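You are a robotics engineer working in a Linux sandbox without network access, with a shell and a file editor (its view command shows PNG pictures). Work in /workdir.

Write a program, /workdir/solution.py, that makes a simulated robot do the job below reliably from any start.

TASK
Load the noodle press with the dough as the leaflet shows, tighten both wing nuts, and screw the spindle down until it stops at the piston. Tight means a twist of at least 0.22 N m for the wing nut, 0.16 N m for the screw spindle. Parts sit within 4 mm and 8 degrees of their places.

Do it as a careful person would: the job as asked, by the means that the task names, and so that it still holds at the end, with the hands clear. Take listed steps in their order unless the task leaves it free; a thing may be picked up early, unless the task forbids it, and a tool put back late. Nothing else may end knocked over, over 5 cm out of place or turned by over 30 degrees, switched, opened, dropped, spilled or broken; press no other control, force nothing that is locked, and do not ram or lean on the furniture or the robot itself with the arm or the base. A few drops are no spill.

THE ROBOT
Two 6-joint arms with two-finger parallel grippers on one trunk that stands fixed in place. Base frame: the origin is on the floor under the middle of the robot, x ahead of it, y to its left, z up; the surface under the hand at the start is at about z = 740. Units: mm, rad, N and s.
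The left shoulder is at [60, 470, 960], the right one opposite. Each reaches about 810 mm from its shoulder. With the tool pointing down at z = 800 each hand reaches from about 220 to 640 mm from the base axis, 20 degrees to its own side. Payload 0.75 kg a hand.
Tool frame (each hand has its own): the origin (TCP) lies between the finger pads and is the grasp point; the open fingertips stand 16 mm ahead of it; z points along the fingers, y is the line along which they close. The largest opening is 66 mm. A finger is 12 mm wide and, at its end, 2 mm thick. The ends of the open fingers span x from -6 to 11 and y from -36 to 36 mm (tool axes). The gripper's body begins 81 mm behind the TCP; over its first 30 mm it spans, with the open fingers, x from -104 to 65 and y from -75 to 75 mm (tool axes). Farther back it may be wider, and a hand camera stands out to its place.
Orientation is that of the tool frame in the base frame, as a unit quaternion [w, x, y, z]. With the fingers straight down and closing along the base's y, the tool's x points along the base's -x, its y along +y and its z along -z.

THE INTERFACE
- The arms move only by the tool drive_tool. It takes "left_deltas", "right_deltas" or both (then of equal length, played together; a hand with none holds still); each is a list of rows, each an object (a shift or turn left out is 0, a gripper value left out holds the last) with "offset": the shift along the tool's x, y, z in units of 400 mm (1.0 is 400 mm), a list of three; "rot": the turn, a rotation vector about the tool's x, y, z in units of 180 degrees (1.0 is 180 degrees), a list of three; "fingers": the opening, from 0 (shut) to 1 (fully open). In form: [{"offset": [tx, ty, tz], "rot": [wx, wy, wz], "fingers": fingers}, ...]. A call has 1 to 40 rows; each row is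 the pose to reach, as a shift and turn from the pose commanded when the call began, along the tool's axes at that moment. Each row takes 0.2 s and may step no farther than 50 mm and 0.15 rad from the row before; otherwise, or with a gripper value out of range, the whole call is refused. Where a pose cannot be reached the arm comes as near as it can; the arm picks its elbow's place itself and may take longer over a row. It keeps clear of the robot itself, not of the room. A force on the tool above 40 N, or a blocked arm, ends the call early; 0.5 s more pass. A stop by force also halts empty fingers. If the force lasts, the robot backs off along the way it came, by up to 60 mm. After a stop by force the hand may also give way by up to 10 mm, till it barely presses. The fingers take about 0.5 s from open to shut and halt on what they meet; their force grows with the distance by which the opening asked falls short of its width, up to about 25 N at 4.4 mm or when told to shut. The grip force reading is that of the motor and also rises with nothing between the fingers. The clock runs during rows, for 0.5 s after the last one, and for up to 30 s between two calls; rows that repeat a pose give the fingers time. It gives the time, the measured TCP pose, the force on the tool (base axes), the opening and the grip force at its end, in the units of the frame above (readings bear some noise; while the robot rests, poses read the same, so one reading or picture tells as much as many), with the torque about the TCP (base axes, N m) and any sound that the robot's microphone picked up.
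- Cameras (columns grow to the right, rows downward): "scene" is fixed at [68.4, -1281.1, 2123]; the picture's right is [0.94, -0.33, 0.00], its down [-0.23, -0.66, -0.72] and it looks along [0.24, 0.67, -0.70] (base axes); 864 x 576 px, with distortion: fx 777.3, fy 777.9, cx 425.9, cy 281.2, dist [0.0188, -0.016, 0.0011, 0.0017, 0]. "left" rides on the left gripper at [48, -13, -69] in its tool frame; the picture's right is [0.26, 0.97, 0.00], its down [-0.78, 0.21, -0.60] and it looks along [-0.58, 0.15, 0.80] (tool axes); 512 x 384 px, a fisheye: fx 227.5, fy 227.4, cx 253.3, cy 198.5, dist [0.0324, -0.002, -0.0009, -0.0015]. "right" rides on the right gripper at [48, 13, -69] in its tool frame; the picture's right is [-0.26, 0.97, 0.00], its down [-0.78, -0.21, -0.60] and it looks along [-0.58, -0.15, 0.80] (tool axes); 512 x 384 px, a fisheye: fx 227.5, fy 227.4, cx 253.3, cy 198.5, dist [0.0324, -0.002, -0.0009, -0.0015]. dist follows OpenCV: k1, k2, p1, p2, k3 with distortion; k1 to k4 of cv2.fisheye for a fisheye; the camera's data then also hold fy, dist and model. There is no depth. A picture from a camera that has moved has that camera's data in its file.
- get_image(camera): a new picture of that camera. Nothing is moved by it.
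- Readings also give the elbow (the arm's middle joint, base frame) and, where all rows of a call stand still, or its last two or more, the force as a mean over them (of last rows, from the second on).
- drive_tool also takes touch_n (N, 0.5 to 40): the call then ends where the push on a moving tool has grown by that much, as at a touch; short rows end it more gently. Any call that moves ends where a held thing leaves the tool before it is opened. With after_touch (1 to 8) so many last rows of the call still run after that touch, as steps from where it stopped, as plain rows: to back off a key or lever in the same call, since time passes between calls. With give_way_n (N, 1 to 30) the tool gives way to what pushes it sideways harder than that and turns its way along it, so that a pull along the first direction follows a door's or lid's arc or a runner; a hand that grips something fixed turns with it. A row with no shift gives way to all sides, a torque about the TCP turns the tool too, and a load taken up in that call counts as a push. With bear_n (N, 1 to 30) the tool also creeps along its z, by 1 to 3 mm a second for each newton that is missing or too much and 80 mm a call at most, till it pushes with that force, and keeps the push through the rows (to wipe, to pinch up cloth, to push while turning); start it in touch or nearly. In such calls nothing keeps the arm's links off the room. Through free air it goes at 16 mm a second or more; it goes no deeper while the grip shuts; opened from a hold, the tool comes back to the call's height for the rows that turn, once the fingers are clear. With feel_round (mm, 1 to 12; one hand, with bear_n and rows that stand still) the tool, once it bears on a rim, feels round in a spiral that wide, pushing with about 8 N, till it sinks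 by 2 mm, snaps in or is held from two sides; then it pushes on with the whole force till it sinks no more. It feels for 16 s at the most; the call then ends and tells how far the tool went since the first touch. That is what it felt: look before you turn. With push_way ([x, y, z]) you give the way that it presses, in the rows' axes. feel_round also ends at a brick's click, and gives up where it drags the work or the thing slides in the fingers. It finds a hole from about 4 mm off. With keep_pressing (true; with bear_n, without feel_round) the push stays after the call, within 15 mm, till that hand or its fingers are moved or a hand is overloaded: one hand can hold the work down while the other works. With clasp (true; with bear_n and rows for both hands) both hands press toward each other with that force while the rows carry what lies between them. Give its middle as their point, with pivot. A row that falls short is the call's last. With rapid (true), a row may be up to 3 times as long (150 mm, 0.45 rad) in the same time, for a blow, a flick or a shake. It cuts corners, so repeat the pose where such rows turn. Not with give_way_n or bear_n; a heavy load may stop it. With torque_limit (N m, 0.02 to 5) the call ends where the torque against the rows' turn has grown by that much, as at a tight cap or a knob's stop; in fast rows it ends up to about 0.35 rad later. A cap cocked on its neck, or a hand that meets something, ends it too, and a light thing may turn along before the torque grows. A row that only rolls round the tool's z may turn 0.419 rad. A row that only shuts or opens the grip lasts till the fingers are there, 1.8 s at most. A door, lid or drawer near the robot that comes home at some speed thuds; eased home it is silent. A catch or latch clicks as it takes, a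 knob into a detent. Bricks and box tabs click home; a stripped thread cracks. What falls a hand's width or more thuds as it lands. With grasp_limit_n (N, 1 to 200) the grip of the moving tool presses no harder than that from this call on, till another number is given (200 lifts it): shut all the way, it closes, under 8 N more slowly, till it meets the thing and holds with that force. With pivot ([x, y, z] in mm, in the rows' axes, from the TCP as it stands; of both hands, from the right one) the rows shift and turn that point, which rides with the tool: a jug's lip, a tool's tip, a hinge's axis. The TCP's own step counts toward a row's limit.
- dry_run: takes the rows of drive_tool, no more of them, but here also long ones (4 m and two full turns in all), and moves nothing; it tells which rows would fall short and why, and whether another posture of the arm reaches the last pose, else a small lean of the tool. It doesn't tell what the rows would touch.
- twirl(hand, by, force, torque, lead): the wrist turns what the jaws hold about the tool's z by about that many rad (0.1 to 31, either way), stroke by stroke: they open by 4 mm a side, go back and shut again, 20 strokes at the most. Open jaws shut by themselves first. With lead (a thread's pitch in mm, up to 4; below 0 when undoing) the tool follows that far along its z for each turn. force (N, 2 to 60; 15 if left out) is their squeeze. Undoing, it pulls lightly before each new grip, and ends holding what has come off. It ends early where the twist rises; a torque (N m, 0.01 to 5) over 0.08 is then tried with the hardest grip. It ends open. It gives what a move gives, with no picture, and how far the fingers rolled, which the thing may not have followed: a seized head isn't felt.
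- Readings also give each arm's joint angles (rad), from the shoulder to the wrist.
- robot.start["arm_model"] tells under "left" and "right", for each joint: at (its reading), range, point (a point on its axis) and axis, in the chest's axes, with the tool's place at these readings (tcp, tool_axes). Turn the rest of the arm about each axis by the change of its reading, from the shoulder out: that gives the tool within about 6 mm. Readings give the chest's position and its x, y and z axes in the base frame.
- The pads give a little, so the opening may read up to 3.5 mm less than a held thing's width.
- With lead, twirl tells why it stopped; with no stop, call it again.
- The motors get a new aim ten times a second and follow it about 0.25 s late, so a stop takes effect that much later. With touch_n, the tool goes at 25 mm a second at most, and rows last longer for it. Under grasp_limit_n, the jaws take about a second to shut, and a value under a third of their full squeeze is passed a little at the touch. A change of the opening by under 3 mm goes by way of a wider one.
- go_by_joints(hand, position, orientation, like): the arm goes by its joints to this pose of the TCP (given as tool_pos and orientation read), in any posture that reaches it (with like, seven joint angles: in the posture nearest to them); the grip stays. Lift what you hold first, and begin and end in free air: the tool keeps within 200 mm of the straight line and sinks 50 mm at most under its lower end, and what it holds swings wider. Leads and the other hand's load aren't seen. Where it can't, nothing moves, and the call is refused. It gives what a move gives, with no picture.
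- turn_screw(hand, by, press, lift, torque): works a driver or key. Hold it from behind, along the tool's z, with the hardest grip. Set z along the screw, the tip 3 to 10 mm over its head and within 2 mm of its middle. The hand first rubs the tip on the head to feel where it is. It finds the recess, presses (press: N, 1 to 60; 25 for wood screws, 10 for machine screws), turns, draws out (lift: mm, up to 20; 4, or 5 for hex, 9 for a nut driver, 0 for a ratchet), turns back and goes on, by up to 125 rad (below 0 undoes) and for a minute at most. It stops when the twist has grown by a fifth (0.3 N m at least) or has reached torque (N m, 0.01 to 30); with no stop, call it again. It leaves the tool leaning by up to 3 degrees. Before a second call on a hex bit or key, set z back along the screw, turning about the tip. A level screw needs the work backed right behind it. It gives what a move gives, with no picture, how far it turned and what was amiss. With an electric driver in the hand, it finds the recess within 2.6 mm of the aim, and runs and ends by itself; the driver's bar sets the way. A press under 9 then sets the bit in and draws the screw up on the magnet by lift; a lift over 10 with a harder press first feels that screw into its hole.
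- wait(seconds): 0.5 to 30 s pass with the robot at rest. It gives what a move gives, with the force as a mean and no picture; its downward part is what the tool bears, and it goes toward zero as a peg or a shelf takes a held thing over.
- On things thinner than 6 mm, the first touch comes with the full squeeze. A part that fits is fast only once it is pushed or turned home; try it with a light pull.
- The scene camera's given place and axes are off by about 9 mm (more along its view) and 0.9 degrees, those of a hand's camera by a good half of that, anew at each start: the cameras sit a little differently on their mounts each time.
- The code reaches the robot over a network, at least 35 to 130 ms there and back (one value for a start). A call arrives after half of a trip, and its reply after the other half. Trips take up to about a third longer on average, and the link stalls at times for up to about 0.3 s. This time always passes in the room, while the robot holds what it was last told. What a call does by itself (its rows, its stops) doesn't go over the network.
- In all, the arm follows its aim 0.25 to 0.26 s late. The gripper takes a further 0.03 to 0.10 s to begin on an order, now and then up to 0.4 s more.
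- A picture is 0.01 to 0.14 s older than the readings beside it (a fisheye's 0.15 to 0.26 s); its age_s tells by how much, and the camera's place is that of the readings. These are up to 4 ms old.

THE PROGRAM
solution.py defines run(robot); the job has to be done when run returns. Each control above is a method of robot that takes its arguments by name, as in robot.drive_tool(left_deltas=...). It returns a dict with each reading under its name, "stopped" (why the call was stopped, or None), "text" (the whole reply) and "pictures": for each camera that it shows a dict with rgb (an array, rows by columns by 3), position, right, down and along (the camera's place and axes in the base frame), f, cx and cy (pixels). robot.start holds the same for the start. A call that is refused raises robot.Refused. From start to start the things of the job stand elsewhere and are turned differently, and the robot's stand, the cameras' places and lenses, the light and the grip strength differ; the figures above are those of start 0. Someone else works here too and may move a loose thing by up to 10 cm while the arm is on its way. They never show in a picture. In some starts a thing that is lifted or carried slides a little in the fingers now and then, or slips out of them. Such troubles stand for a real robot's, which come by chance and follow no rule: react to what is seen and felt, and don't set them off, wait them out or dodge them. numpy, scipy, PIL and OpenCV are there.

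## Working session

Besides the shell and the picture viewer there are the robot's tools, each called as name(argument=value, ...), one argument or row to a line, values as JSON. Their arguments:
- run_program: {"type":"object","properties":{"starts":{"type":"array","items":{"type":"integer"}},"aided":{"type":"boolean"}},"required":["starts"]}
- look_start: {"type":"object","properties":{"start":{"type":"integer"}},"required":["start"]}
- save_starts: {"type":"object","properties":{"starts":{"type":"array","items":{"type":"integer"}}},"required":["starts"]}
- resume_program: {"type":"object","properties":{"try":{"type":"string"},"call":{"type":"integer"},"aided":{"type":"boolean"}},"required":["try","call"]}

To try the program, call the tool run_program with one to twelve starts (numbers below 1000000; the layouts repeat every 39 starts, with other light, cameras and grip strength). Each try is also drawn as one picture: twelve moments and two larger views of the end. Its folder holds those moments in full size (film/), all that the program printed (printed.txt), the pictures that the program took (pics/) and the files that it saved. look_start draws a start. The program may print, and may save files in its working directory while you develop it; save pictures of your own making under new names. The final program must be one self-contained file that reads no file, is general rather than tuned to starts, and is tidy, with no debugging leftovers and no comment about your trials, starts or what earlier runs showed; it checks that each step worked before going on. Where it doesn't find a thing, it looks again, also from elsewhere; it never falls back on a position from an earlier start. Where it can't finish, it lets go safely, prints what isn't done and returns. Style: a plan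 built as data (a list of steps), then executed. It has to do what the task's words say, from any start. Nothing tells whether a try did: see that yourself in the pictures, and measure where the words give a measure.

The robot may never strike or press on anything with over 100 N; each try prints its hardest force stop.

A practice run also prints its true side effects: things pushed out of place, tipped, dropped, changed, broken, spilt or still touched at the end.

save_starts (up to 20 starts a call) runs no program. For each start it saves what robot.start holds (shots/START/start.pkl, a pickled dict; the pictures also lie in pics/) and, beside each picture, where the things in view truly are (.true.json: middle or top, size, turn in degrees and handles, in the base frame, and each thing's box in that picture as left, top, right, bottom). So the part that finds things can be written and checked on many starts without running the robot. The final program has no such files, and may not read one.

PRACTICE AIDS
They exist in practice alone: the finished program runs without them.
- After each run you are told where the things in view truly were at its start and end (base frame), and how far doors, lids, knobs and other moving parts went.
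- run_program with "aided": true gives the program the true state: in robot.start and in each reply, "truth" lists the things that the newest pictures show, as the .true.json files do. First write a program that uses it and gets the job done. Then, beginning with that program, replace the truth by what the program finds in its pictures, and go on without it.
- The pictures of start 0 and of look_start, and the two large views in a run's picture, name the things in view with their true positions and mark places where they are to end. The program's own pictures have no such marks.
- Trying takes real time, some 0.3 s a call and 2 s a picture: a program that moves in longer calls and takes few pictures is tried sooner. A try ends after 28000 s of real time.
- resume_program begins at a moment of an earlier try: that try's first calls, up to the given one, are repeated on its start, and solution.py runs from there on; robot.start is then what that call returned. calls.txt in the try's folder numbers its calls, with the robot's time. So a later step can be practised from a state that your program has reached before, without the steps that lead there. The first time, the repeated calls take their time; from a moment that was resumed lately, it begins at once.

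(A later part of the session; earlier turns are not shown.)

```bash
cd /workdir && cat parts.py find.py debug.py drop.py; cat tmp/y.py
```

```text
from geo import *
from kin import *


# ---------------------------------------------------------------- shapes, each with its origin under its middle

STUD_SPACING, LEDGE, RING_TOP, SHOULDER, STUD_TOP = 58.0, 83.0, 97.1, 181.0, 208.0


def stand_shape():
    solids = [Tube(IRON, (0, 0, LEDGE), (0, 0, RING_TOP), 39.56, 27.77, rims=(1,), count=(60, 3)),
              Tube(IRON, (0, 0, 77.7), (0, 0, LEDGE), 39.56, 21.5, count=(60, 2))]
    for k in (-1, 1):
        y = k * STUD_SPACING
        solids += [Tube(POST, (0, y, 94.6), (0, y, SHOULDER), 6.95, rims=(1,), count=(16, 16)),
                   Tube(STEEL, (0, y, SHOULDER), (0, y, STUD_TOP), 3.6, rims=(1,), count=(12, 8)),
                   box(IRON, (-10.5, k * 36, 82.2), (10.5, k * 67.3, 94.6), (4, 6, 2))]
    for k in range(3):
        out = turn(Z * k * 2 * math.pi / 3) @ X
        knee = out * 59.9 + Z * 74.7
        solids += [Ball(IRON, out * 96.7 + Z * 6.8, 14.5), Ball(IRON, knee, 7.1, 0),
                   Tube(IRON, out * 36 + Z * 84.3, knee, 7.1, rims=(), count=(8, 5)),
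                   Tube(IRON, knee, out * 96.7 + Z * 13.9, 7.1, rims=(), count=(8, 18))]
    return solids


def dough_shape(stuff):
    return [Tube(stuff, (0, 0, 0), (0, 0, 41), 22.1, count=(50, 12))]


def bar_shape():
    solids = [Tube(BRASS, (0, 0, 0), (0, 0, 20), 12.35, 7.1, rims=(1,), count=(32, 2))]
    for k in (-1, 1):
        solids += [Tube(BRASS, (k * STUD_SPACING, 0, 0), (k * STUD_SPACING, 0, 14), 12.86, 4.84, count=(32, 2)),
                   box(BRASS, (k * 7.2, -12.86, 0), (k * 52, 12.86, 14), (14, 0, 0))]
    return solids


def nut_shape(top):
    solids = [Tube(top, (0, 0, 11.7), (0, 0, 11.9), 7.85, 4.35, rims=(1,), count=(28, 0)),
              Tube(STEEL, (0, 0, 1), (0, 0, 11.7), 7.85, 4.35, rims=(), count=(8, 0)),
              Tube(STEEL, (0, 0, 0), (0, 0, 1), 9.9, 4.35, rims=(0,), count=(28, 0))]
    outline = ((8, 0), (20.15, 16.4), (16.15, 23.7), (12.25, 23.7), (11.35, 22), (7.6, 13.2))
    lines = [(face + k, face + k + 1, count) for face in (0, 6) for k, count in enumerate((4, 2, 0, 0, 5))]
    for k in (-1, 1):
        solids += [Hull(STEEL, [(k * x, y, z) for y in (-1.8, 1.8) for x, z in outline], lines),
                   box(top, (k * 12.25, -1.8, 23.7), (k * 16.15, 1.8, 24), (2, 2, 0))]
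    return solids


def spindle_shape():
    return [Tube(STEEL, (0, 0, 0), (0, 0, 68), 6.0, rims=(0,), count=(16, 16)),
            Tube(STEEL, (0, 0, 68), (0, 0, 89.6), 9.2, rims=(1,), count=(30, 5)),
            *(Tube(WOOD, (k * 9, 0, 81), (k * 50, 0, 81), 6.4, rims=(1,), count=(16, 20)) for k in (-1, 1))]


def fingers_shape(width):
    solids = []
    for k in (-1, 1):
        corners = [(-0.9, -0.14, 15.3), (9.05, -0.14, 15.3), (-0.9, 1.36, 15.3), (9.05, 1.36, 15.3),
                   (-23.1, 6, -45), (21.55, 6, -45), (-23.1, 22, -45), (21.55, 27.4, -45)]
        inner = width / 2
        solids += [Hull(FINGER, [(x, k * (inner + y), z) for x, y, z in corners], [(0, 1, 8), (0, 4, 30), (3, 7, 30), (1, 3, 1)]),
                   Tube(FINGER, (17.6, k * (inner + 7.1), -50.3), (17.6, k * (inner + 25.4), -50.3), 10.25, count=(40, 10)),
                   box(FINGER, (-22, k * (inner + 8), -85), (22, k * (inner + 24), -52))]
    return solids


SHAPES = {
    'stand': stand_shape(),
    'disc': [Tube(BRASS, (0, 0, 0), (0, 0, 4), 26.5, count=(60, 2))],
    'barrel': [Tube(BRASS, (0, 0, 0), (0, 0, 69.8), 26.8, 24.95, count=(60, 16))],
    'dough': dough_shape(DOUGH),
    'piston': [Tube(BRASS, (0, 0, 0), (0, 0, 7), 24.1, count=(60, 2)),
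               Tube(BRASS, (0, 0, 7), (0, 0, 42.9), 8.9, rims=(1,), count=(24, 10))],
    'bar': bar_shape(),
    'nut': nut_shape(SHINE),
    'spindle': spindle_shape(),
    'block': [box(WOOD, (-60.3, -35.3, 0), (60.3, 35.3, 22), (20, 12, 3))],
    'saucer': [Tube(SHINE, (0, 0, 0), (0, 0, 10), 51.5, rims=(1,), count=(60, 0))],
    'leaflet': [Hull(DOUGH, [(x, y, z) for y in (-210, 210) for x, z in ((-96.5, 0), (75, 265), (-94, 0))],
                     [(0, 3, 60), (0, 1, 30), (3, 4, 30)])],
}
IN_SHADE = {**SHAPES, 'nut': nut_shape(STEEL), 'dough': dough_shape(SHADED_DOUGH)}
MARKS = {**SHAPES, 'nut': nut_shape(SHINE)[:2] + nut_shape(SHINE)[3:],
         'leaflet': [box(SHINE, (-96.5, -210, 0), (-60, 210, 4)),
                     *(box(DOUGH, (-96.5, k * 180, 0), (-70, k * 210, 4)) for k in (-1, 1))]}


def kind_of(name):
    return name.split()[0]


def skin(solids, pitch=5.0):
    """Points all over the surface of some solids."""
    points = []
    for solid in solids:
        if isinstance(solid, Tube):
            u, v = across(solid.axis)
            angles = np.linspace(0, 2 * math.pi, max(8, int(2 * math.pi * solid.radius / pitch)), endpoint=False)[:, None]
            ring = solid.radius * (np.cos(angles) * u + np.sin(angles) * v)
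            points += [ring + centre for centre in np.linspace(solid.a, solid.b, int(solid.length / pitch) + 2)]
        elif isinstance(solid, Ball):
            points.append(solid.centre + solid.radius * unit(lattice(*[(shift_of(way), 1, 4) for way in (X, Y, Z)])[:, :3]))
        else:
            points += [np.linspace(a, b, int(np.linalg.norm(a - b) / pitch) + 2)
                       for a, b in itertools.combinations(solid.corners, 2)]
    points = np.vstack(points)
    return points[np.unique(np.round(points / (0.4 * pitch)), axis=0, return_index=True)[1]]


SKINS = {kind: skin(solids) for kind, solids in SHAPES.items()}
STANDING = frame(Z * TABLE)
RESTS = {
    'stand': [(upright(0, 0, TABLE, k * 2 * math.pi / 3 - 1), 2 * math.pi / 3) for k in range(3)],
    'leaflet': [(upright(0, 0, TABLE, -0.6), 1.2)],
    'block': [(STANDING, math.pi)],
    'saucer': [(STANDING, 0)],
    'disc': [(frame(Z * (TABLE + 40)), 0)],
    'barrel': [(STANDING, 0)],
    'dough': [(STANDING, 0)],
    'piston': [(STANDING, 0)],
    'bar': [(STANDING, math.pi)],
    'nut': [(STANDING, math.pi)],
    'spindle': [(STANDING, math.pi)],
}
ROUND = ('disc', 'barrel', 'dough', 'piston', 'saucer')


def toppled(kind, tilt, roll=0):
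    """How a part rests on the table when it is rolled about its axis and leans by that many degrees."""
    pose = frame(axes=turn(X * math.radians(tilt)) @ about_z(math.radians(roll)))
    points = carry(pose, SKINS[kind])
    return frame(np.r_[-points[:, :2].mean(axis=0), TABLE - points[:, 2].min()]) @ pose


FALLEN = {
    'disc': [(STANDING, 0)],
    'barrel': [(toppled('barrel', 90), math.pi)],
    'dough': [(upright(0, 0, 0, k * math.pi / 8) @ toppled('dough', 90), 0) for k in range(8)],
    'piston': [(toppled('piston', 112), 2 * math.pi)],
    'bar': [(toppled('bar', 90), 2 * math.pi)],
    'nut': [(upright(0, 0, 0, k * math.pi / 6) @ toppled('nut', 90), 0) for k in range(12)],
    'spindle': [(toppled('spindle', 87), 2 * math.pi), (frame(Z * (TABLE + 24)), math.pi)],
}


def any_rests(kind):
    """A choice of all the ways in which a part may lean on other things."""
    tilts = range(0, 91 if kind in ('disc', 'barrel', 'dough') else 121, 15 if kind == 'disc' else 22)
    return [(toppled(kind, tilt, roll), 2 * math.pi) for tilt in tilts for roll in range(0, 180 if tilt and kind not in ROUND else 1, 45)]
from geo import *
from kin import *
from est import *
from parts import *


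# ---------------------------------------------------------------- finding things

CELL, LAYER = 4.0, 10.0
GRID_X, GRID_Y, GRID_Z = np.arange(160, 980, CELL), np.arange(-680, 680, CELL), TABLE + np.arange(5, 100, LAYER)
GRID = np.stack(np.meshgrid(GRID_X, GRID_Y, [0.0], indexing='ij'), axis=-1)[:, :, 0]


def fit_all(shots, pose, doubt, anchor):
    """Refine a pose to several pictures at once, and give how well it fits; a shot is (picture, camera, solids, others)."""
    prior = np.diag(doubt ** -2)

    def fitted(picture, camera, solids, others, doubt, reach, anchor):
        back, axes = inverse(camera), block_diag(camera[:3, :3], camera[:3, :3])
        seen, share, information = fit(picture, solids, back @ pose, axes.T * doubt, others, (reach,), back @ anchor)
        return camera @ seen, share, axes @ information @ axes.T

    for reach in (8, 6, 4, 3, 2, 2):
        fits = [fitted(*shot, doubt, reach, anchor) for shot in shots]
        pull = sum((information + prior) @ gap(seen, anchor) for seen, _, information in fits)
        pose = nudge(anchor, np.linalg.solve(prior + sum(information for _, _, information in fits), pull))
    return pose, np.mean([fitted(*shot, doubt / 100, 2, pose)[1] for shot in shots])


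def find_mount(views, told):
    """Where the tool truly is in its camera's frame, from the fingers at several openings; and how well that fits."""
    grid, guesses = lattice((shift_of(X), 18, 25), (shift_of(Y), 18, 25), (shift_of(Z), 2.5, 3)), []
    shots = [(view.picture, frame(), fingers_shape(view.width), ()) for view in views]
    for picture, _, solids, _ in shots:
        found = [search(picture, solids, nudge(told, shift_of(Z * depth)), grid) for depth in np.linspace(-28, 28, 9)]
        guesses += [pose for pose, _ in sorted(found, key=lambda entry: -entry[1])[:3]]
    return max((fit_all(shots, pose, np.repeat([5, 0.005], 3), told) for pose in guesses), key=lambda entry: entry[1])


def unhidden(picture, scene):
    """Which pixels show neither a thing of the scene nor the lens's rim."""
    pixels = np.stack(np.meshgrid(np.arange(1.5, picture.width, 4), np.arange(1.5, picture.height, 4)), axis=-1)
    depth, _ = cast(scene, np.zeros(3), picture.rays(pixels.reshape(-1, 2)))
    clear = np.isinf(depth).reshape(pixels.shape[:2]) & picture.inside(pixels, 0)
    return cv2.resize(cv2.erode(clear.astype(np.uint8), np.ones((3, 3))), (picture.width, picture.height),
                      interpolation=cv2.INTER_NEAREST) > 0


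def shown_at(picture, camera, clear, height):
    """The cells of the grid that a picture shows at that height, and the rows and columns of their pixels."""
    cells = np.nonzero(np.linalg.norm(GRID[..., :2] - camera[:2, 3], axis=-1) < 480)
    pixels = picture.pixels(carry(inverse(camera), GRID[cells] + Z * height))
    cols, rows = np.rint(np.clip(pixels, 0, [picture.width - 1, picture.height - 1])).astype(int).T
    shown = picture.inside(pixels) & clear[rows, cols]
    return (cells[0][shown], cells[1][shown]), (rows[shown], cols[shown])


def likeness(picture, camera, clear):
    """For each stuff, how much each pixel looks like it rather than like the table."""
    cells, pixels = shown_at(picture, camera, clear, TABLE)
    shade = np.log(picture.colour + 8)
    middle = shade[pixels][(np.abs(GRID[cells][:, :2] - [480, 0]) < [170, 480]).all(axis=1)]
    ratio = shade - np.median(middle if len(middle) > 50 else shade[clear], axis=0)
    plain = (clear & (np.abs(ratio @ GREY) < 0.4) & (np.abs(ratio @ YELLOW) < 0.12)).astype(np.float32)
    ratio -= cv2.blur(ratio * plain[..., None], (71, 71)) / (cv2.blur(plain, (71, 71))[..., None] + 0.03)
    speck = np.abs((shade - np.log(cv2.medianBlur(picture.rgb, 25) + 8.0)) @ GREY)
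    dark, white, yellow, red, speck = (np.clip(value, 0, 1) for value in (
        ratio @ GREY / -0.45, ratio @ GREY / 0.3, (ratio @ YELLOW - 0.1) / 0.35,
        (ratio[..., 0] - ratio[..., 1] - 0.25) / 0.15, speck / 0.25))
    steel = speck * (1 - yellow)
    return {IRON: dark * (1 - yellow), POST: steel, STEEL: steel, SHINE: np.maximum(steel, white * (1 - yellow)),
            BRASS: np.maximum(yellow * (1 - red), 0.5 * white), DOUGH: white * (1 - yellow), WOOD: red}


def layers_in(sights):
    """A function that gives how much all pictures together show a stuff over the grid at a height.

    sights holds (picture, camera, unhidden pixels, likeness).
    """
    @functools.lru_cache(None)
    def layer(height, stuff):
        total, count = np.zeros(GRID.shape[:2], np.float32), np.full(GRID.shape[:2], 0.5, np.float32)
        for picture, camera, clear, like in sights:
            cells, pixels = shown_at(picture, camera, clear, height)
            total[cells] += like[stuff][pixels]
            count[cells] += 1
        return total / count

    return layer


def likely_poses(layer, kind, rest, period, allowed, most, lifts=(0,)):
    """The likeliest poses, with their scores, of a thing that rests so and looks the same when turned by period.

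    Each level slice of the thing is matched against the layer at its height.
    """
    slices = {}
    for solid in MARKS[kind]:
        points = carry(rest, skin([solid], 3.0))
        for height in GRID_Z:
            cut = points[np.abs(points[:, 2] - height) <= LAYER / 2]
            if len(cut) > 5:
                slices.setdefault((height, solid.stuff), []).append(cut)
    reach = max(np.linalg.norm(cut[:, :2], axis=1).max() for cuts in slices.values() for cut in cuts)
    half, yaws = int(reach / CELL) + 8, np.arange(0, period + 1e-6, min(15 / reach, 0.5))
    window = tuple(slice(max(cells.min() - half, 0), cells.max() + half) for cells in np.nonzero(allowed))
    scores = np.zeros((len(yaws), len(lifts)) + allowed[window].shape, np.float32)
    for ((height, stuff), cuts), (k, yaw) in itertools.product(slices.items(), enumerate(yaws)):
        shape = np.zeros((2 * half + 1, 2 * half + 1), np.float32)
        for cut in cuts:
            corners = np.rint(cut @ about_z(yaw).T / CELL)[:, [1, 0]].astype(np.int32) + half
            cv2.fillConvexPoly(shape, cv2.convexHull(np.ascontiguousarray(corners)), 1)
        margin = cv2.dilate(shape, np.ones((9, 9))) - cv2.dilate(shape, np.ones((3, 3)))
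        kernel = (shape / shape.sum() - margin / margin.sum()) / len(slices)
        scores[k] += [cv2.filter2D(layer(height + lift, stuff)[window], -1, kernel) for lift in lifts]
    best, found, apart = np.where(allowed[window], scores.max(axis=(0, 1)), -1), [], max(5, half // 5)
    for _ in range(most):
        i, j = np.unravel_index(best.argmax(), best.shape)
        k, lift = np.unravel_index(scores[..., i, j].argmax(), scores.shape[:2])
        found.append((upright(*GRID[window][i, j, :2], lifts[lift], yaws[k]) @ rest, best[i, j]))
        best[max(i - apart, 0):i + apart + 1, max(j - apart, 0):j + apart + 1] = -1
    return found


def table_edge(sights, behind):
    """The x of the table's front edge: the last strong, long, straight edge that lies before the given x."""
    steps = []
    for picture, camera, clear, _ in sights:
        cells, pixels = shown_at(picture, camera, clear, TABLE)
        laid = np.full(GRID.shape, np.nan)
        laid[cells] = np.log(picture.colour[pixels] + 8)
        steps.append(np.minimum(np.linalg.norm(laid[2:] - laid[:-2], axis=-1), 0.25)[:, np.abs(GRID_Y) < 450])
    steps = np.hstack(steps)
    profile = np.nansum(steps, axis=1) / (np.isfinite(steps).sum(axis=1) + 20)
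    profile = (profile - np.roll(profile, -4))[GRID_X[1:-1] < behind]
    return GRID_X[1:-1][np.flatnonzero(profile >= 0.75 * profile.max())[-1]]


# ---------------------------------------------------------------- practice only
import pickle, time, os, traceback, json
np.set_printoptions(precision=1, suppress=True, linewidth=220)
DEG=np.array([1,1,1,57.3,57.3,57.3]); R=math.radians
NAMES={'noodle disc':'disc','press barrel':'barrel','rice dough roll':'dough','piston':'piston','bridge bar':'bar','wing nut':'nut','screw spindle':'spindle','parts block':'block','press stand':'stand'}
LOG=open('trace.txt','w')
def say(*a):
    print(f'#{SPY.n} t{SPY.t:.0f}',*a,file=LOG,flush=True)
def small(r):
    o={k:v for k,v in r.items() if k!='text'}
    if o.get('pictures'): o['pictures']={c:{**p,'rgb':cv2.imencode('.jpg',np.asarray(p['rgb']),[cv2.IMWRITE_JPEG_QUALITY,96,cv2.IMWRITE_JPEG_SAMPLING_FACTOR,cv2.IMWRITE_JPEG_SAMPLING_FACTOR_444])[1]} for c,p in o['pictures'].items()}
    return o
class Spy:
    def __init__(s,robot): s.r=robot; s.start=robot.start; s.Refused=robot.Refused; s.log=[('start',{},small(robot.start))]; s.n=0; s.t=0; s.truth=robot.start.get('truth'); s.pics=0
    def __getattr__(s,name):
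        def call(**kw):
            r=getattr(s.r,name)(**kw); s.n+=1; s.log.append((name,kw,small(r))); s.t=r.get('time',s.t)
            if name=='get_image': s.truth=r.get('truth'); s.pics+=1
            if r.get('stopped') and 'torque grew' not in r['stopped']: say('STOPPED',r['stopped'])
            for l in r['text'].split('\n'):
                if 'sound' in l or 'heard' in l or 'short' in l: say('TEXT',l[:200])
            return r
        return call
    def save(s): pickle.dump(s.log,open('log.pkl','wb'))
def true_of(name,near):
    c=[t for t in SPY.truth or [] if NAMES.get(t['name'])==kind_of(name)]
    if not c: return ''
    t=min(c,key=lambda t:np.linalg.norm(np.array(t['centre'][:2])-near[:2])); st=[t for t in SPY.truth if t['name']=='press stand']
    o=f"TRUE {t['centre'][:2]} z{t['foot_top_z'][0]-740} yaw{t['yaw']} tilt{t['tilt']}"
    return o
def wrap_(cls,name,after):
    f=getattr(cls,name) if cls else globals()[name]
    def g(*a,**k):
        r=f(*a,**k); after(r,*a,**k); return r
    setattr(cls,name,g) if cls else globals().__setitem__(name,g)
_sight=World.sight
def sight_(s,v,name,least=SURE):
    a=s.at(name); r=_sight(s,v,name,least)
    SHARES.clear()
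    if least<1: say(f'  sight {name} p{SPY.pics} {r:.2f}',s.at(name)[:2,3],f'{yaw_of(s.at(name))*57.3:.1f} d',gap(s.at(name),a)[:2],true_of(name,a[:3,3]) if name!='stand' else '')
    return r
World.sight=sight_
wrap_(None,'hunt',lambda r,*a: SHARES.append(round(r[1],2)))
SHARES=[]
def found_(r,s,v,name,c,pose,pv,d):
    P=r[0]; w=s.estimate.camera(v)@c@(pose if P is None else P)
    say(f'  {"held" if name==s.held else "rider"} {name} p{SPY.pics}',*SHARES,*(['NONE'] if P is None else ['MOVED'*r[1]+' d',gap(P,pose)*DEG,'' if name==s.held else P[:3,3]]),f'tilt {tilt_of(w)*57.3:.1f}',true_of(name,w[:3,3])); SHARES.clear()
wrap_(World,'find_on',found_)
wrap_(None,'find_mount',lambda r,*a: say(' mount',inverse(r[0])[:3,3],round(r[1],2)))
wrap_(World,'find',lambda r,s,name,*a: say(' find',name,r))
wrap_(Body,'alight',lambda r,s,h,e,hop=10: say(f'  alight hop{hop:.0f}',r*DEG,'F',s.reply[h+'_force']))
wrap_(Body,'grip',lambda r,s,hs,o,f=200: o==0 and say('  grip',[(s.width(h),s.reply[h+'_finger_force']) for h in hs],'F',[s.reply[h+'_force'] for h in hs]))
wrap_(Body,'roll',lambda r,s,h,a,**k: a>0 and say(f'  roll {a:.2f} stop {r} T',s.reply[h+'_wrist_torque'],'F',s.reply[h+'_force'],'miss',gap(s.tool(h),s.aimed(h))[:3],'w',s.width(h)))
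wrap_(None,'plan_work_spot',lambda r,*a: say(' spot',r[0] and [(c[:2,3],round(yaw_of(c)*57.3)) for c in r[0]],r[1]))
_rec=Job.recover
def rec_(s,t):
    say('RECOVER',t); print(f'  #{SPY.n} trouble:',t)
    if not isinstance(t,Trouble): print(''.join(traceback.format_exception(type(t),t,t.__traceback__))[-700:])
    _rec(s,t)
Job.recover=rec_
_pc=plan_carry
def plan_carry(things,name,least=-16.0,**k):
    p=_pc(things,name,least,**k)
    if least<0 and p.hand and 'stand' in things and np.allclose(things['stand'],JOB.world.at('stand')): z=p.grasp[:3,2]; say(f' plan {name} {p.hand} merit {p.merit:.1f} lean {math.degrees(math.atan2(z[0],-z[2])):.0f} side {z[1]*57.3:.0f} yaw {p.yaw*57.3:.0f}')
    return p
class Pk(pickle.Pickler):
    def persistent_id(s,o):
        if o is SPY: return 'SPY'
        if o is JOB.body.reply: return 'SPY'
        return o.__name__ if isinstance(o,type) and globals().get(o.__name__) is o and o.__module__==Pk.__module__ else None
class Un(pickle.Unpickler):
    def persistent_load(s,n): return globals()[n]
def run(robot):
    global SPY,JOB
    SPY=Spy(robot); first=0; cfg=json.load(open('/workdir/cfg.json')); c0=time.process_time()
    if robot.start['time']>0:
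        job,first,SPY.n,SPY.pics=Un(open(f"/workdir/runs/{cfg['resume']}.pkl",'rb')).load(); job.body.reply=robot.start; SPY.t=robot.start['time']
    else: job=Job(SPY)
    JOB=job; marks=[]
    try:
        for k,(words,*step) in list(enumerate(PLAN))[first:cfg.get('last',99)+1]:
            say('STEP',k,words); Pk(open(f'ck{k}.pkl','wb')).dump((job,k,SPY.n,SPY.pics)); marks.append(f'{k}@{SPY.n}')
            trouble=job.attempt(*step)
            if trouble: print('FAILED',words,trouble); say('FAILED',trouble); job.attempt(Job.give_up); break
        else: Pk(open(f'ck{k+1}.pkl','wb')).dump((job,k+1,SPY.n,SPY.pics))
    except Exception: print(traceback.format_exc()[-900:])
    print(' '.join(marks),f'end@{SPY.n} t{SPY.t:.0f} cpu{time.process_time()-c0:.0f} pics{SPY.pics}'); SPY.save()


# ---------------------------------------------------------------- practice only: let parts fall on their way
import random
_route=Job.route; DROPPED=set()
def route_(s,hand,end):
    w,b=s.world,s.body; cfg=json.load(open('/workdir/cfg.json'))
    if w.hand==hand and w.held in cfg.get('drop',[]) and w.held not in DROPPED:
        DROPPED.add(w.held); rnd=random.Random(int(b.reply['left_tool_pos'][0]*10)+len(DROPPED))
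        if b.arms[hand].adrift: b.anchor(hand)
        rows=plan_route(s.room(),hand,b.aimed(hand),end,b.width(hand),carry(w.hold,SKINS[kind_of(w.held)]))
        k=max(1,int(len(rows)*rnd.uniform(*cfg.get('frac',[0.05,0.9])))); width=b.width(hand)
        b.follow({hand:rows[:k]}); b.follow({hand:rows[k:k+2] or rows[-1:]},min(width+14,66))
        say('DROP',w.held,k,len(rows),(b.tool(hand)@w.hold)[:3,3]); print('drop',w.held,k,len(rows),(b.tool(hand)@w.hold)[:3,3])
        b.grip([hand],0); raise Slipped('dropped on purpose')
    return _route(s,hand,end)
Job.route=route_
import sys,re,glob,os; sys.path.insert(0,'tmp')
from ck import *
for run in sys.argv[1:]:
    run=os.path.basename(run); V=views(run); o=[]
    T=open(f'runs/{run}/trace.txt').read().split('STEP ')
    for name,k in (('disc',2),('barrel',3),('dough',4),('piston',5),('bar',7)):
        try:
            j=ck(run,k+1); blk=[b for b in T if b.startswith(f'{k} ')][0]
            p=[int(x) for x in re.findall(rf'rider {name} p(\d+)',blk)][-1]
            y=j.world.yellowness(V[p-1],name); o.append(f'{name} '+('None' if y is None else f'{y:.2f}'))
            if name=='dough':
                w=j.world; w.riders['piston']=j.on_seat('piston',132,w.at('stand')); w.riders['dough']=j.on_seat('dough',87,w.at('stand')); y=w.yellowness(V[p-1],'piston'); o.append('(absent piston '+('None' if y is None else f'{y:.2f}')+f" sits {j.sits('piston',V[p-1],132)})")
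        except Exception as e: o.append('-')
    print(run,*o,flush=True)
```

```bash
cd /workdir && cat plan.py arm.py
```

```text
from geo import *
from kin import *
from parts import *
from arm import *


# ---------------------------------------------------------------- room to move

PLATE = box(IRON, (-500, -640, 0), (197, 640, 862))
TENT = Hull(DOUGH, [(x, y, z) for y in (-212, 212) for x, z in ((-98, 0), (75, 268), (100, 0))])
AMPLE, RISE = 12.0, 35.0


@functools.lru_cache(None)
def hand_shape(hand, width):
    """The gripper with its camera and the wrist behind it: the faces of each convex piece, and points on their edges."""
    y = -13 * SIDE[hand]
    solids = [solid for solid in fingers_shape(width) if isinstance(solid, Hull)][::2]
    solids += [box(FINGER, (-27, k * (width / 2 + 7), -80), (28, k * (width / 2 + 27), -41)) for k in (-1, 1)]
    solids += [box(FINGER, low, high) for low, high in (
        ((-25, -75, -105), (25, 75, -76)), ((25, y - 15, -98), (66, y + 15, -72)),
        ((-38, -38, -235), (38, 38, -85)), ((-113, -25, -145), (-35, 25, -97)))]
    firsts = np.cumsum([0] + [len(solid.faces) for solid in solids[:-1]])
    return np.vstack([solid.faces for solid in solids]), firsts, skin(solids, 40.0)


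def over_table(hand, pose, width):
    """How near the gripper comes to the table, its fingertips counting as 10 mm shorter."""
    edges = hand_shape(hand, round(width))[2]
    return (carry(pose, edges)[:, 2] - TABLE + 10 * (edges[:, 2] > 0)).min()


def comfort(hand, pose, far=597.0):
    """How easily an arm holds a pose: zero at best, and very low where it can't."""
    q, span = np.abs(joints_for(hand, pose)), stretch(hand, pose)
    if not (215 < span < far and q[1] < 1.185 and q[3] < 2.72 and 0.25 < q[4] < 2.1 and q[5] < 2.72):
        return -999.0
    return -0.7 * q[3] - 0.2 * q[5] - max(0.0, span - 560) / 15 - 40 * max(0.0, q[1] - 1.1)


class Room:
    """All that a hand has to keep clear of."""

    def __init__(self, things, *skip):
        self.points = np.vstack([-1e3 * Z] + [carry(pose, SKINS[kind_of(name)]) for name, pose in things.items()
                                              if name not in skip + ('leaflet',)])
        self.tree = cKDTree(self.points)
        self.walls = [PLATE.faces] + ([TENT.faces @ inverse(things['leaflet'])] if 'leaflet' in things else [])

    def off_walls(self, points):
        return min((points @ faces[:, :3].T + faces[:, 3]).max(axis=1).min() for faces in self.walls)

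    def round(self, points, far=30.0):
        """How near some points come to anything but the table."""
        return min(self.tree.query(points, distance_upper_bound=far)[0].min(), self.off_walls(points), far)

    def round_hand(self, hand, pose, width):
        """How near the gripper and the forearm come to anything; the fingertips may come close to the table."""
        faces, firsts, edges = hand_shape(hand, round(width))
        points = carry(inverse(pose), self.points)
        points = points[(points[:, 2] < 40) & (np.abs(points[:, 1]) < 100) & (np.abs(points[:, 0] + 25) < 115)]
        depths = np.maximum.reduceat(points @ faces[:, :3].T + faces[:, 3], firsts, axis=1)
        elbow, wrist = chain(hand, joints_for(hand, pose))[1][2:4]
        return min(depths.min(initial=25.0), self.off_walls(carry(pose, edges)), over_table(hand, pose, width),
                   self.round(np.linspace(wrist, elbow, 8), 70.0) - 42)

    def merit(self, hand, poses, width):
        """How good some poses are to pass through, by the least room and the least comfort among them."""
        ease = min(comfort(hand, pose, 601) for pose in poses)
        return ease if ease < -99 else ease / 2 + min([AMPLE] + [self.round_hand(hand, pose, width) for pose in poses])


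def eased(poses, shift=38.0, spin=0.125):
    """Where along a list of poses, from 0 to 1, the rows lie that start and end gently."""
    steps = np.array([gap(b, a) for a, b in zip(poses, poses[1:])])
    cost = np.maximum(np.linalg.norm(steps[:, :3], axis=1) / shift, np.linalg.norm(steps[:, 3:], axis=1) / spin)
    run = np.r_[0, np.cumsum(cost + 1e-6)]
    count = np.arange(1, math.ceil(run[-1]) + 4)
    speed = np.minimum(np.minimum(count, count[::-1]), 3)
    return np.interp(np.cumsum(speed) / speed.sum() * run[-1], run, np.linspace(0, 1, len(poses)))


ARCHES = list(itertools.product((0, 25, 50, 110, 190, 300), (0, 110, 240), (0, 130), (0, 130, 240, -130, -240)))


def arch(hand, start, end, height, back, inward, front):
    """Rows along a curve in the joints' space that bulges up, back along the tool and toward the shoulder, and ends along x."""
    top = max(start[2, 3], end[2, 3]) + height
    handles = [nudge(pose, shift_of(min(top - pose[2, 3], 2.5 * height) * Z - back * pose[:3, 2] - front * (pose is end) * X
                                    - inward * unit((pose[:3, 3] - shoulder(hand)) * [1, 1, 0]))) for pose in (start, end)]
    knots = np.array([joints_for(hand, pose) for pose in (start, *handles, end)])

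    def along(times):
        return [chain(hand, np.array([(1 - t) ** 3, 3 * t * (1 - t) ** 2, 3 * t * t * (1 - t), t ** 3]) @ knots)[0] for t in times]

    return along(eased(along(np.linspace(0, 1, 25))))


def plan_route(room, hand, start, end, width, load=None):
    """Rows along a low arch that leaves room for the hand and for the points of its load, slower where it is tight."""
    def room_at(pose):
        q, points = np.abs(joints_for(hand, pose)), None if load is None else carry(pose, load)
        free = np.inf if load is None else min(room.round(points), points[:, 2].min() - TABLE)
        return min(free, room.round_hand(hand, pose, width)) - 99 * (q[1] > 1.21 or q[4] < 0.12 or max(q[3], q[5]) > 2.9)

    def cost(bulge):
        return np.abs(bulge) @ ((1, 1, 1, 1.5) if load is None else (2, 1.5, 0.7, 0.5)) / 70

    ends, best = [(pose, min(room_at(pose), 13.0)) for pose in (start, end)], (-np.inf, None, None, None)
    fewest = len(arch(hand, start, end, 0, 0, 0, 0))
    for bulge in sorted(ARCHES, key=cost):
        if -cost(bulge) < best[0]:
            break
        poses = arch(hand, start, end, *bulge)
        frees = [room_at(pose) for pose in poses]
        needs = [min(22.0, *(free - 1 + 0.12 * np.linalg.norm(gap(pose, other)[:3]) for other, free in ends)) for pose in poses]
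        spare = min(np.subtract(frees, needs))
        merit = min(spare, 0) - cost(bulge) - max(len(poses) - fewest - 8, 0) / 10
        best = max(best, (merit, spare, poses, frees), key=lambda entry: entry[0])
    _, spare, poses, frees = best
    if spare < -12 and min(frees) < 5:
        raise Trouble('no clear way for the %s hand' % hand)
    return [row for a, b, free in zip([start] + poses, poses, frees) for row in between(a, b, rows_needed(a, b, max(2 * free - 10, 10), 1))]


def viewpoints(room, hand, place, distance, best_lean):
    """Poses from which a hand's camera sees a place, each from another side."""
    toward, poses = bearing(hand, place), []
    for swing, aside in ((0, 0), (1.3, -0.7), (-1.3, 0.7)):
        leans = sorted(np.arange(0.2, 1.0, 0.1), key=lambda lean: abs(lean - best_lean))
        for lean, back in itertools.product(leans, (distance, distance + 60, distance + 120)):
            pose = pointing(place, toward + swing, lean, toward + aside) @ frame(-Z * back)
            if comfort(hand, pose) > -99 and room.round_hand(hand, pose, OPEN) > 22:
                poses.append(pose)
                break
    return poses


# ---------------------------------------------------------------- how each part is held, and where it goes

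# Heights are those of the fingertips over a part's foot; cost is how much less a grip is liked;
# askew is the most by which the pads leave a part leaning toward one of them, in degrees.
Grip = namedtuple('Grip', 'tips ahead width opening release force ways leans floor cost along crosswise askew',
                  defaults=((-63, 63), 1.0, 0, 0, False, 5))
GRIPS = {
    'disc': [Grip(-3, 11.5, 53, 66, 63, 200, 24, (-49, 35), -1.5),
             Grip(0, 11.5, 48, 62, 63, 200, 24, (-49, 35), cost=5, along=16)],
    'barrel': [Grip(50, 8, 53.6, 66, 62, 200, 24, (-77, 77))],
    'dough': [Grip(29, 8, 44, 62, 53, 15, 24, (-77, 77))],
    'piston': [Grip(27, 8, 17.8, 42, 28, 200, 24, (-112, 112)), Grip(11, 10, 48.2, 64, 58, 200, 24, (133, 161))],
    'bar': [Grip(2, 11, 25, 46, 38, 200, 2)],
    'nut': [Grip(3, 10, 17.7, 40, 34, 200, 2), Grip(9, 10, 39, 56, 52, 15, 2, (-77, 77), 0.0, 9, crosswise=True)],
    'spindle': [Grip(68, 6, 18, 44, 34, 200, 2), Grip(72, 6, 12.8, 40, 30, 200, 2, cost=6.5, along=26, askew=18),
                Grip(33, 8, 12, 34, 28, 200, 2, (-77, 77), cost=14, crosswise=True)],
}

Seat = namedtuple('Seat', 'on y entry release rest play yaws')
ANY_YAW = np.radians(np.arange(-180, 180, 10))
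SEATS = {
    'disc': Seat('stand', 0, RING_TOP, RING_TOP + 4.5, LEDGE, 1.2, ANY_YAW),
    'barrel': Seat('stand', 0, RING_TOP, 85.5, 87, 0.9, ANY_YAW),
    'dough': Seat('barrel', 0, 157, 138, 87, 2.5, ANY_YAW),
    'piston': Seat('barrel', 0, 157, 134, 132, 0.9, ANY_YAW),
    'bar': Seat('stand', 0, STUD_TOP, SHOULDER - 0.5, SHOULDER, 0.9, np.radians([-90, 90])),
    'nut 1': Seat('stand', STUD_SPACING, STUD_TOP, 201, 202, 0.8, np.radians([-120, -90, -60])),
    'nut 2': Seat('stand', -STUD_SPACING, STUD_TOP, 201, 202, 0.8, np.radians([60, 90, 120])),
    'spindle': Seat('bar', 0, 201, 187, 188, 1.0, ANY_YAW),
}
Carry = namedtuple('Carry', 'merit hand grip turn grasp yaw', defaults=[None] * 5)


def pinch(tips, ahead, lean, side=0.0, pad=4.0):
    """The tool's pose on a thing's axis: fingertips at that height, closing along y, leant about y and then about x."""
    axes = turn(X * side) @ pointing((0, 0, 0), 0, lean)[:3, :3]
    lowest = min((axes @ [x, 0, 15.3])[2] for x in (-1, 9))
    return frame(Z * (tips - lowest + 14 * abs(side)) - axes @ [pad, 0, ahead] * [1, 1, 0], axes)


def squared(hold, grip):
    """A hold after the pads have turned the part as nearly square to them as they do."""
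    askew, pads = math.asin(hold[1, 2]), frame((4, 0, grip.ahead))
    excess = askew - np.clip(askew, *np.radians([-grip.askew, grip.askew]))
    return pads @ frame(axes=turn(unit(np.cross(Y, hold[:3, 2])) * excess)) @ inverse(pads) @ hold


def off_table(pose, floor):
    """The tool's pose, raised as far as its fingertips need to be that high over the table."""
    return lifted(pose, max(0.0, TABLE + floor - carry(pose, [(-1, 0, 15.3), (9, 0, 15.3)])[:, 2].min()))


def seat_pose(things, name, height, yaw):
    """A part's pose at that height over its seat."""
    stand, seat = things['stand'], SEATS[name]
    x, y, _ = carry(inverse(stand), things[seat.on][:3, 3])
    return stand @ upright(x, y + seat.y, height, yaw)


def plan_put(room, things, name, hand, grip, hold):
    """The best turn of a held part on its seat, after its merit."""
    seat = SEATS[name]
    heights = seat.release + 6, seat.release + RISE, seat.entry + 25
    return max((room.merit(hand, [seat_pose(things, name, height, yaw) @ inverse(hold) for height in heights],
                           grip.release), yaw) for yaw in seat.yaws)


def like_turns(name, ways):
    """The turns that leave a part as it looks: about its axis, and for some end over end."""
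    turns = [upright(0, 0, 0, 2 * math.pi * k / ways) for k in range(ways)]
    if name in ('disc', 'barrel', 'dough'):
        turns += [frame(Z * SHAPES[name][0].length, turn(X * math.pi)) @ spin for spin in turns]
    return turns


def plan_carry(things, name, least=-16.0, hands=tuple(SIDE), to_seat=True):
    """The hand and the grasp that leave the most room where a part is taken and where it goes, with the least lean."""
    room, best = Room(things, name), Carry(least)
    options = [(grip.cost + abs(lean) / 12 + 1.5 * (lean > 10) + abs(side) / 2.5, math.radians(lean), math.radians(side), grip)
               for grip in GRIPS[kind_of(name)] for lean in range(grip.leans[0], grip.leans[1] + 1, 7)
               for side in range(-18, 19, 6) if abs(side) <= grip.askew or not (to_seat or name in ROUND)]
    for (cost, lean, side, grip), hand in itertools.product(sorted(options, key=lambda option: option[0]), hands):
        if AMPLE - cost < best.merit + 0.5:
            break
        turns = like_turns(name, grip.ways)
        grasp = upright(-np.sign(lean) * grip.along, 0, 0, grip.crosswise * math.pi / 2) @ pinch(grip.tips, grip.ahead, lean, side)
        takes = [off_table(things[name] @ like @ grasp, grip.floor) for like in turns]
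        merits = np.array([room.merit(hand, [pose, lifted(pose, RISE)], grip.opening)
                           if pose[2, 2] < -0.3 and abs(pose[2, 1]) < 0.5 else -999 for pose in takes])
        if merits.max() > max(best.merit + cost, 0):
            if to_seat:
                merit, yaw = plan_put(room, things, name, hand, grip, inverse(grasp))
                roll = joints_for(hand, seat_pose(things, name, SEATS[name].entry, yaw) @ grasp)[5]
            else:
                merit, yaw, roll = np.clip(over_table(hand, STANDING @ grasp, OPEN) - 6, 1, AMPLE), 0.0, 0.0
            k = np.argmax(merits - [0.5 * abs(joints_for(hand, pose)[5] - roll) + 20 * abs(pose[2, 1]) for pose in takes])
            if min(merit, merits[k]) > max(best.merit + cost, 0):
                best = Carry(min(merit, merits[k]) - cost, hand, grip, turns[k], grasp, yaw)
    return best


# ---------------------------------------------------------------- sliding the press

POST_OPENING, BACK_OFF = 38.0, 45.0


def slide_path(corners, pace=12.0):
    """The stand's poses from corner to corner, a row for each."""
    return [pose for a, b in zip(corners, corners[1:]) for pose in between(a, b, rows_needed(a, b, pace, 0.05))]


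def with_stand_at(things, riders, pose):
    moved = pose @ inverse(things['stand'])
    return {name: moved @ place if name == 'stand' or name in riders else place for name, place in things.items()}


def plan_post_grasp(things, riders, hand, corners):
    """The best grasp on a hand's post for the whole way, in the stand's frame, after its merit."""
    side, best = SIDE[hand], (-99.0, None)
    path = corners[:1] + slide_path(corners, 60.0)
    rooms = [Room(with_stand_at(things, riders, pose)) for pose in path]
    for height, lean, heading in itertools.product((135, 120), (-40, -55, -70, 40, 55, 70), range(35, 111, 15)):
        yaw = math.radians(-side * heading + 180 * (lean < 0))
        grasp = upright(0, side * STUD_SPACING, 0, yaw) @ pinch(height, 6, math.radians(lean))
        merit = np.inf
        for k, (room, pose) in enumerate(zip(rooms, path)):
            backs = (0, BACK_OFF) if k in (0, len(path) - 1) else (0,)
            merit = min(merit, room.merit(hand, [pose @ grasp @ frame(-Z * back) for back in backs], POST_OPENING))
            if merit <= best[0]:
                break
        best = max(best, (merit, grasp), key=lambda entry: entry[0])
    return best


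def ways_between(start, goal):
    """The stand's ways to a goal, as lists of corners: straight, or round one corner."""
    return ([start, goal], [start, upright(goal[0, 3], start[1, 3], TABLE, yaw_of(start)), goal],
            [start, upright(start[0, 3], goal[1, 3], TABLE, yaw_of(goal)), goal])


def swept(corners):
    """Points of the stand's lower part all along a way, and of the table under it at the end."""
    legs = SKINS['stand'][SKINS['stand'][:, 2] < 100][::3]
    return np.vstack([carry(pose, legs) for pose in slide_path(corners)[1:]] + [carry(corners[-1], legs * [1, 1, 0.1])])


def in_the_way(things, names, corners):
    """Those of the named things that the stand would come too near on its way."""
    points, first = swept(corners), carry(corners[0], SKINS['stand'])
    rooms = {name: Room({name: things[name]}) for name in names}
    return [name for name, room in rooms.items() if room.round(points) < min(14.0, room.round(first) - 1)]


def plan_holds(things, riders, corners):
    """Each hand's grasp for sliding the stand along a way, or None."""
    grasps = {hand: plan_post_grasp(things, riders, hand, corners) for hand in SIDE}
    return {hand: grasp for hand, (_, grasp) in grasps.items()} if all(merit > 2 for merit, _ in grasps.values()) else None


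def in_screwing_reach(stand, slack=0.0):
    """Whether the right hand, pointing straight down, reaches both studs and well over the spindle."""
    spots = carry(stand, [(0, STUD_SPACING, 245), (0, -STUD_SPACING, 245), (0, 0, 305)])
    return all(380 < stretch('right', pointing(spot, 0)) < 592 + slack for spot in spots)


def spots_round(start, edge, far_x, far_y, far_turn):
    """Places for the stand with all feet on the table; the nearest first."""
    steps = lattice((shift_of(X), far_x, far_x // 10 + 1), (shift_of(Y), far_y, far_y // 10 + 1),
                    (spin_of(Z), far_turn, round(8 * far_turn) + 1))
    spots = (nudge(start, step) for step in sorted(steps, key=lambda step: np.linalg.norm(step[:2]) + 60 * abs(step[5])))
    return (spot for spot in spots if carry(spot, SKINS['stand'])[:, 0].min() > edge + 18)


SMALL_PARTS = ('bar', 'nut 1', 'nut 2')


def plan_work_spot(things, riders, edge):
    """The way to a place where the rest can be fitted, and the small parts that have to be set aside for it."""
    others, best = [name for name in things if name != 'stand' and name not in riders], (np.inf, None, None)
    spots = filter(in_screwing_reach, spots_round(things['stand'], edge, 260, 300, 0.25))
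    for count, spot in enumerate(itertools.islice(spots, 40)):
        if count > best[0]:
            break
        layout = with_stand_at(things, riders, spot)
        ways = [(in_the_way(things, others, corners), corners) for corners in ways_between(things['stand'], spot)]
        ways = [(blockers, corners) for blockers, corners in ways if set(blockers) <= set(SMALL_PARTS)]
        if not ways:
            continue
        blockers, corners = min(ways, key=lambda way: len(way[0]))
        if count + 20 * len(blockers) >= best[0]:
            continue
        for name in SMALL_PARTS:
            if name not in blockers and plan_carry(layout, name, 4.0).hand is None:
                blockers.append(name)
            layout[name] = seat_pose(layout, name, SEATS[name].rest, math.pi / 2)
        cost = count + 20 * len(blockers) + 4 * max(0.0, 6 - plan_carry(layout, 'spindle').merit)
        if cost < best[0] and plan_holds({name: things[name] for name in things if name not in blockers}, riders, corners):
            best = (cost, corners, blockers)
    return best[1:]


def plan_way_aside(things, riders, edge, name, to_seat):
    """The stand's shortest way to a place where it lets a part be taken, or be fitted too; or None.

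    Once the barrel is filled, it stays within reach for screwing.
    """
    start, others = things['stand'], [other for other in things if other != 'stand' and other not in riders]
    if name in riders or not plan_carry({other: things[other] for other in others}, name, to_seat=False).hand:
        return None
    spots = (spot for spot in spots_round(start, edge, 160, 160, 0.5) if 'piston' not in riders or in_screwing_reach(spot))
    for spot in itertools.islice((spot for spot in spots if not in_the_way(things, others, [start, spot])), 1, 400):
        if (plan_carry(with_stand_at(things, riders, spot), name, 1.0 if to_seat else -13.0, to_seat=to_seat).hand
                and plan_holds(things, riders, [start, spot])):
            return [start, spot]
    return None


def free_places(things, name, hand, hold, slant, edge, aside, keep_off=None):
    """Where a held part can be stood on the table with that slant, nearest to that far aside first, each with the tool's pose."""
    room, points = Room(things, name), SKINS[kind_of(name)]
    taken = cKDTree(np.vstack([room.points] + ([] if keep_off is None else [keep_off])) * [1, 1, 0])
    for step in sorted(lattice((shift_of(X), 210, 15), (shift_of(Y), 210, 15)), key=np.linalg.norm):
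        for yaw in np.radians(range(-150, 180, 60)):
            place = upright(370 + step[0], aside * SIDE[hand] + step[1], TABLE, yaw)
            pose, outline = place @ frame(axes=turn(hold[1, :3] * slant)), carry(place, points)
            tool = lifted(pose, TABLE - carry(pose, points)[:, 2].min()) @ inverse(hold)
            if (outline[:, 0].min() > max(edge + 40, 270) and np.abs(outline[:, 1]).max() < 540 and room.off_walls(outline) > 50
                    and taken.query(outline * [1, 1, 0])[0].min() > 45 and room.merit(hand, [tool, lifted(tool, RISE)], OPEN) > 6):
                yield place, tool
                break
from geo import *
from kin import *
from est import *


# ---------------------------------------------------------------- driving the arms

OPEN, JOINT_END = 66.0, 2.93


class Trouble(Exception):
    """A step has gone wrong in a way that another try may mend."""


class Slipped(Trouble):
    """The held thing has left the fingers."""


class Misplaced(Trouble):
    """A thing is not where it should be."""


def lifted(pose, height):
    return nudge(pose, shift_of(Z * height))


def between(start, end, count):
    step = gap(end, start)
    return [nudge(start, step * (k + 1) / count) for k in range(count)]


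def rows_needed(start, end, shift=45.0, spin=0.14):
    step = gap(end, start)
    return math.ceil(max(np.linalg.norm(step[:3]) / shift, np.linalg.norm(step[3:]) / spin, 1e-6))


class Arm:
    """One arm's last order, and how its soft joints sag under its weight and stick, in mrad."""

    SAG = np.array([0, 10.0, 11.1, 31.7, 14.0, -13.0])
    FRICTION, FRICTION_BY_LOAD = np.array([4.6, 2.9, 3.4, 0.7, 1.0, 5.2]), np.array([0, 4.8, 3.7, 12.3, 6.6, 28.0])

    def __init__(self, hand, reply):
        self.hand, self.trim, self.adrift = hand, np.zeros(6), True
        self.command = read_pose(reply, hand)
        self.aim, self.way = joints_for(hand, self.command), np.zeros(6)

    def order(self, joints):
        """The pose to command so that the joints, coming from the last aim, end at these readings."""
        joints = np.clip(self.aim + wrap(joints - self.aim), -JOINT_END, JOINT_END)
        self.way, self.aim = np.clip(self.way + (joints - self.aim) / 0.003, -1, 1), joints
        tool, points, axes = chain(self.hand, joints)
        load = np.sum(np.cross(Z, carry(tool, (-15, 0, -105)) - points) * axes, axis=1) / 300
        load[1] += 0.8 * np.cross(Z, points[2] - points[1]) @ axes[1] / 300
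        lag = (self.FRICTION + self.FRICTION_BY_LOAD * np.abs(load)) * self.way - self.SAG * load
        return chain(self.hand, joints + self.trim + lag / 1000)[0]

    def halt(self, before, after):
        """Guess the command that a stop leaves: the arm stays as far from it as it was before the call."""
        self.aim, self.adrift = joints_for(self.hand, after), True
        self.command = chain(self.hand, self.aim + joints_for(self.hand, self.command) - joints_for(self.hand, before))[0]


class Body:
    """The robot, moved and read in true poses."""

    def __init__(self, robot, estimate):
        self.robot, self.estimate, self.reply = robot, estimate, robot.start
        self.arms = {hand: Arm(hand, robot.start) for hand in SIDE}
        self.first_views = {hand: self.view_of(hand, robot.start) for hand in SIDE}

    def tool(self, hand):
        return self.estimate.tool(hand, read_joints(self.reply, hand), read_pose(self.reply, hand))

    def aimed(self, hand):
        return chain(hand, self.arms[hand].aim + self.estimate.offsets(hand))[0]

    def width(self, hand):
        return self.reply[hand + '_grip_width']

    def force(self, hand):
        return np.linalg.norm(self.reply[hand + '_force'])

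    def view_of(self, hand, reply):
        picture = Picture(reply['pictures'][hand])
        return View(hand, picture, read_joints(self.reply, hand), read_pose(self.reply, hand), self.width(hand))

    def look(self, hand):
        return self.view_of(hand, self.robot.get_image(camera=hand))

    def imagine(self, hand, pose):
        """A view as it would be from a true pose, but for the picture's colours."""
        joints = joints_for(hand, pose) - self.estimate.offsets(hand)
        return View(hand, self.first_views[hand].picture, joints, chain(hand, joints)[0], self.width(hand))

    def anchor(self, hand):
        """Give the arm an absolute order for where it stands, since rows only ever tell it changes."""
        arm = self.arms[hand]
        command = arm.order(joints_for(hand, read_pose(self.reply, hand)))
        self.reply = self.robot.go_by_joints(
            hand=hand, position=command[:3, 3].tolist(), like=self.reply[hand + '_joint angles'],
            orientation=np.roll(Rotation.from_matrix(command[:3, :3]).as_quat(), 1).tolist())
        arm.command, arm.adrift = command, False

    def drive(self, commands, opening=None, **options):
        """Send each hand's list of commanded poses as rows; gives whether a limit on the torque ended them."""
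        for first in range(0, max(map(len, commands.values())), 40):
            for hand, poses in commands.items():
                steps = [inverse(self.arms[hand].command) @ pose for pose in poses[first:first + 40]]
                options[hand + '_deltas'] = [
                    {'offset': np.round(step[:3, 3] / 400, 9).tolist(), 'rot': np.round(turn_of(step) / math.pi, 9).tolist(),
                     **({} if opening is None else {'fingers': min(opening / OPEN, 1.0)})} for step in steps]
            before, self.reply = self.reply, self.robot.drive_tool(**options)
            stopped = self.reply['stopped']
            for hand, poses in commands.items():
                arm, last = self.arms[hand], poses[first:first + 40][-1]
                if hand + ' hand out of reach' in self.reply['text']:
                    arm.adrift = True
                    if np.linalg.norm(gap(read_pose(self.reply, hand), last)[:3]) > 30:
                        stopped = stopped or 'the %s hand falls short' % hand
                if stopped:
                    arm.halt(read_pose(before, hand), read_pose(self.reply, hand))
                else:
                    arm.command = last
            if stopped and 'torque grew' in stopped:
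                return True
            if stopped:
                raise (Slipped if 'left the tool' in stopped else Trouble)(stopped)
        return False

    def follow(self, paths, opening=None, **options):
        """Take each hand through its list of true poses, a row for each."""
        commands = {hand: [self.arms[hand].command] for hand in paths}
        for poses in zip(*paths.values()):
            orders = {hand: self.arms[hand].order(joints_for(hand, pose) - self.estimate.offsets(hand))
                      for hand, pose in zip(paths, poses)}
            count = max(rows_needed(commands[hand][-1], order) for hand, order in orders.items())
            for hand, order in orders.items():
                commands[hand] += between(commands[hand][-1], order, count)
        self.drive({hand: poses[1:] for hand, poses in commands.items()}, opening, **options)

    def line(self, hand, end, pace=15.0, opening=None):
        start = self.aimed(hand)
        self.follow({hand: between(start, end, rows_needed(start, end, pace, 0.1)) + [end]}, opening)

    def alight(self, hand, end, hop=10.0):
        """Come down to a pose from a little above, which takes up the joints' play alike each time; gives the miss."""
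        start, top = self.aimed(hand), lifted(end, hop)
        down = between(top, end, max(4, math.ceil(hop / 4)))
        self.follow({hand: between(start, top, rows_needed(start, top, 12.0, 0.1)) + [top] + down + [end]})
        return gap(self.tool(hand), end)

    def learn(self, hand, share=0.5):
        """Allow for a share of what the arm, at rest in free air, falls short of its aim."""
        arm = self.arms[hand]
        short = np.clip(arm.aim - joints_for(hand, read_pose(self.reply, hand)), -0.015, 0.015)
        arm.trim = np.clip(arm.trim + share * short, -0.014, 0.014)

    def settle(self, hand, end, across, upward, hop=10.0):
        """Alight until the miss is within these bounds, or nearly enough after some tries, or the hand rests on something."""
        for count in range(6):
            miss, slack = self.alight(hand, end, hop if count == 0 else 10.0), 1 + 0.15 * count
            if (math.hypot(*miss[:2]) < across * slack and abs(miss[2]) < upward * slack) or self.reply[hand + '_force'][2] > 11:
                break
            self.learn(hand)
        return miss

    def grip(self, hands, opening, force=200):
        self.drive({hand: [self.arms[hand].command] * 2 for hand in hands}, opening, grasp_limit_n=force)

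    def roll(self, hand, angle, pace=0.4, **options):
        """Turn the last joint alone, clockwise as seen along the fingers."""
        arm, count = self.arms[hand], int(abs(angle) / pace) + 1
        arm.aim = arm.aim - SIDE[hand] * angle * np.eye(6)[5]
        return self.drive({hand: [arm.command @ upright(0, 0, 0, angle * (k + 1) / count) for k in range(count)]}, **options)
```

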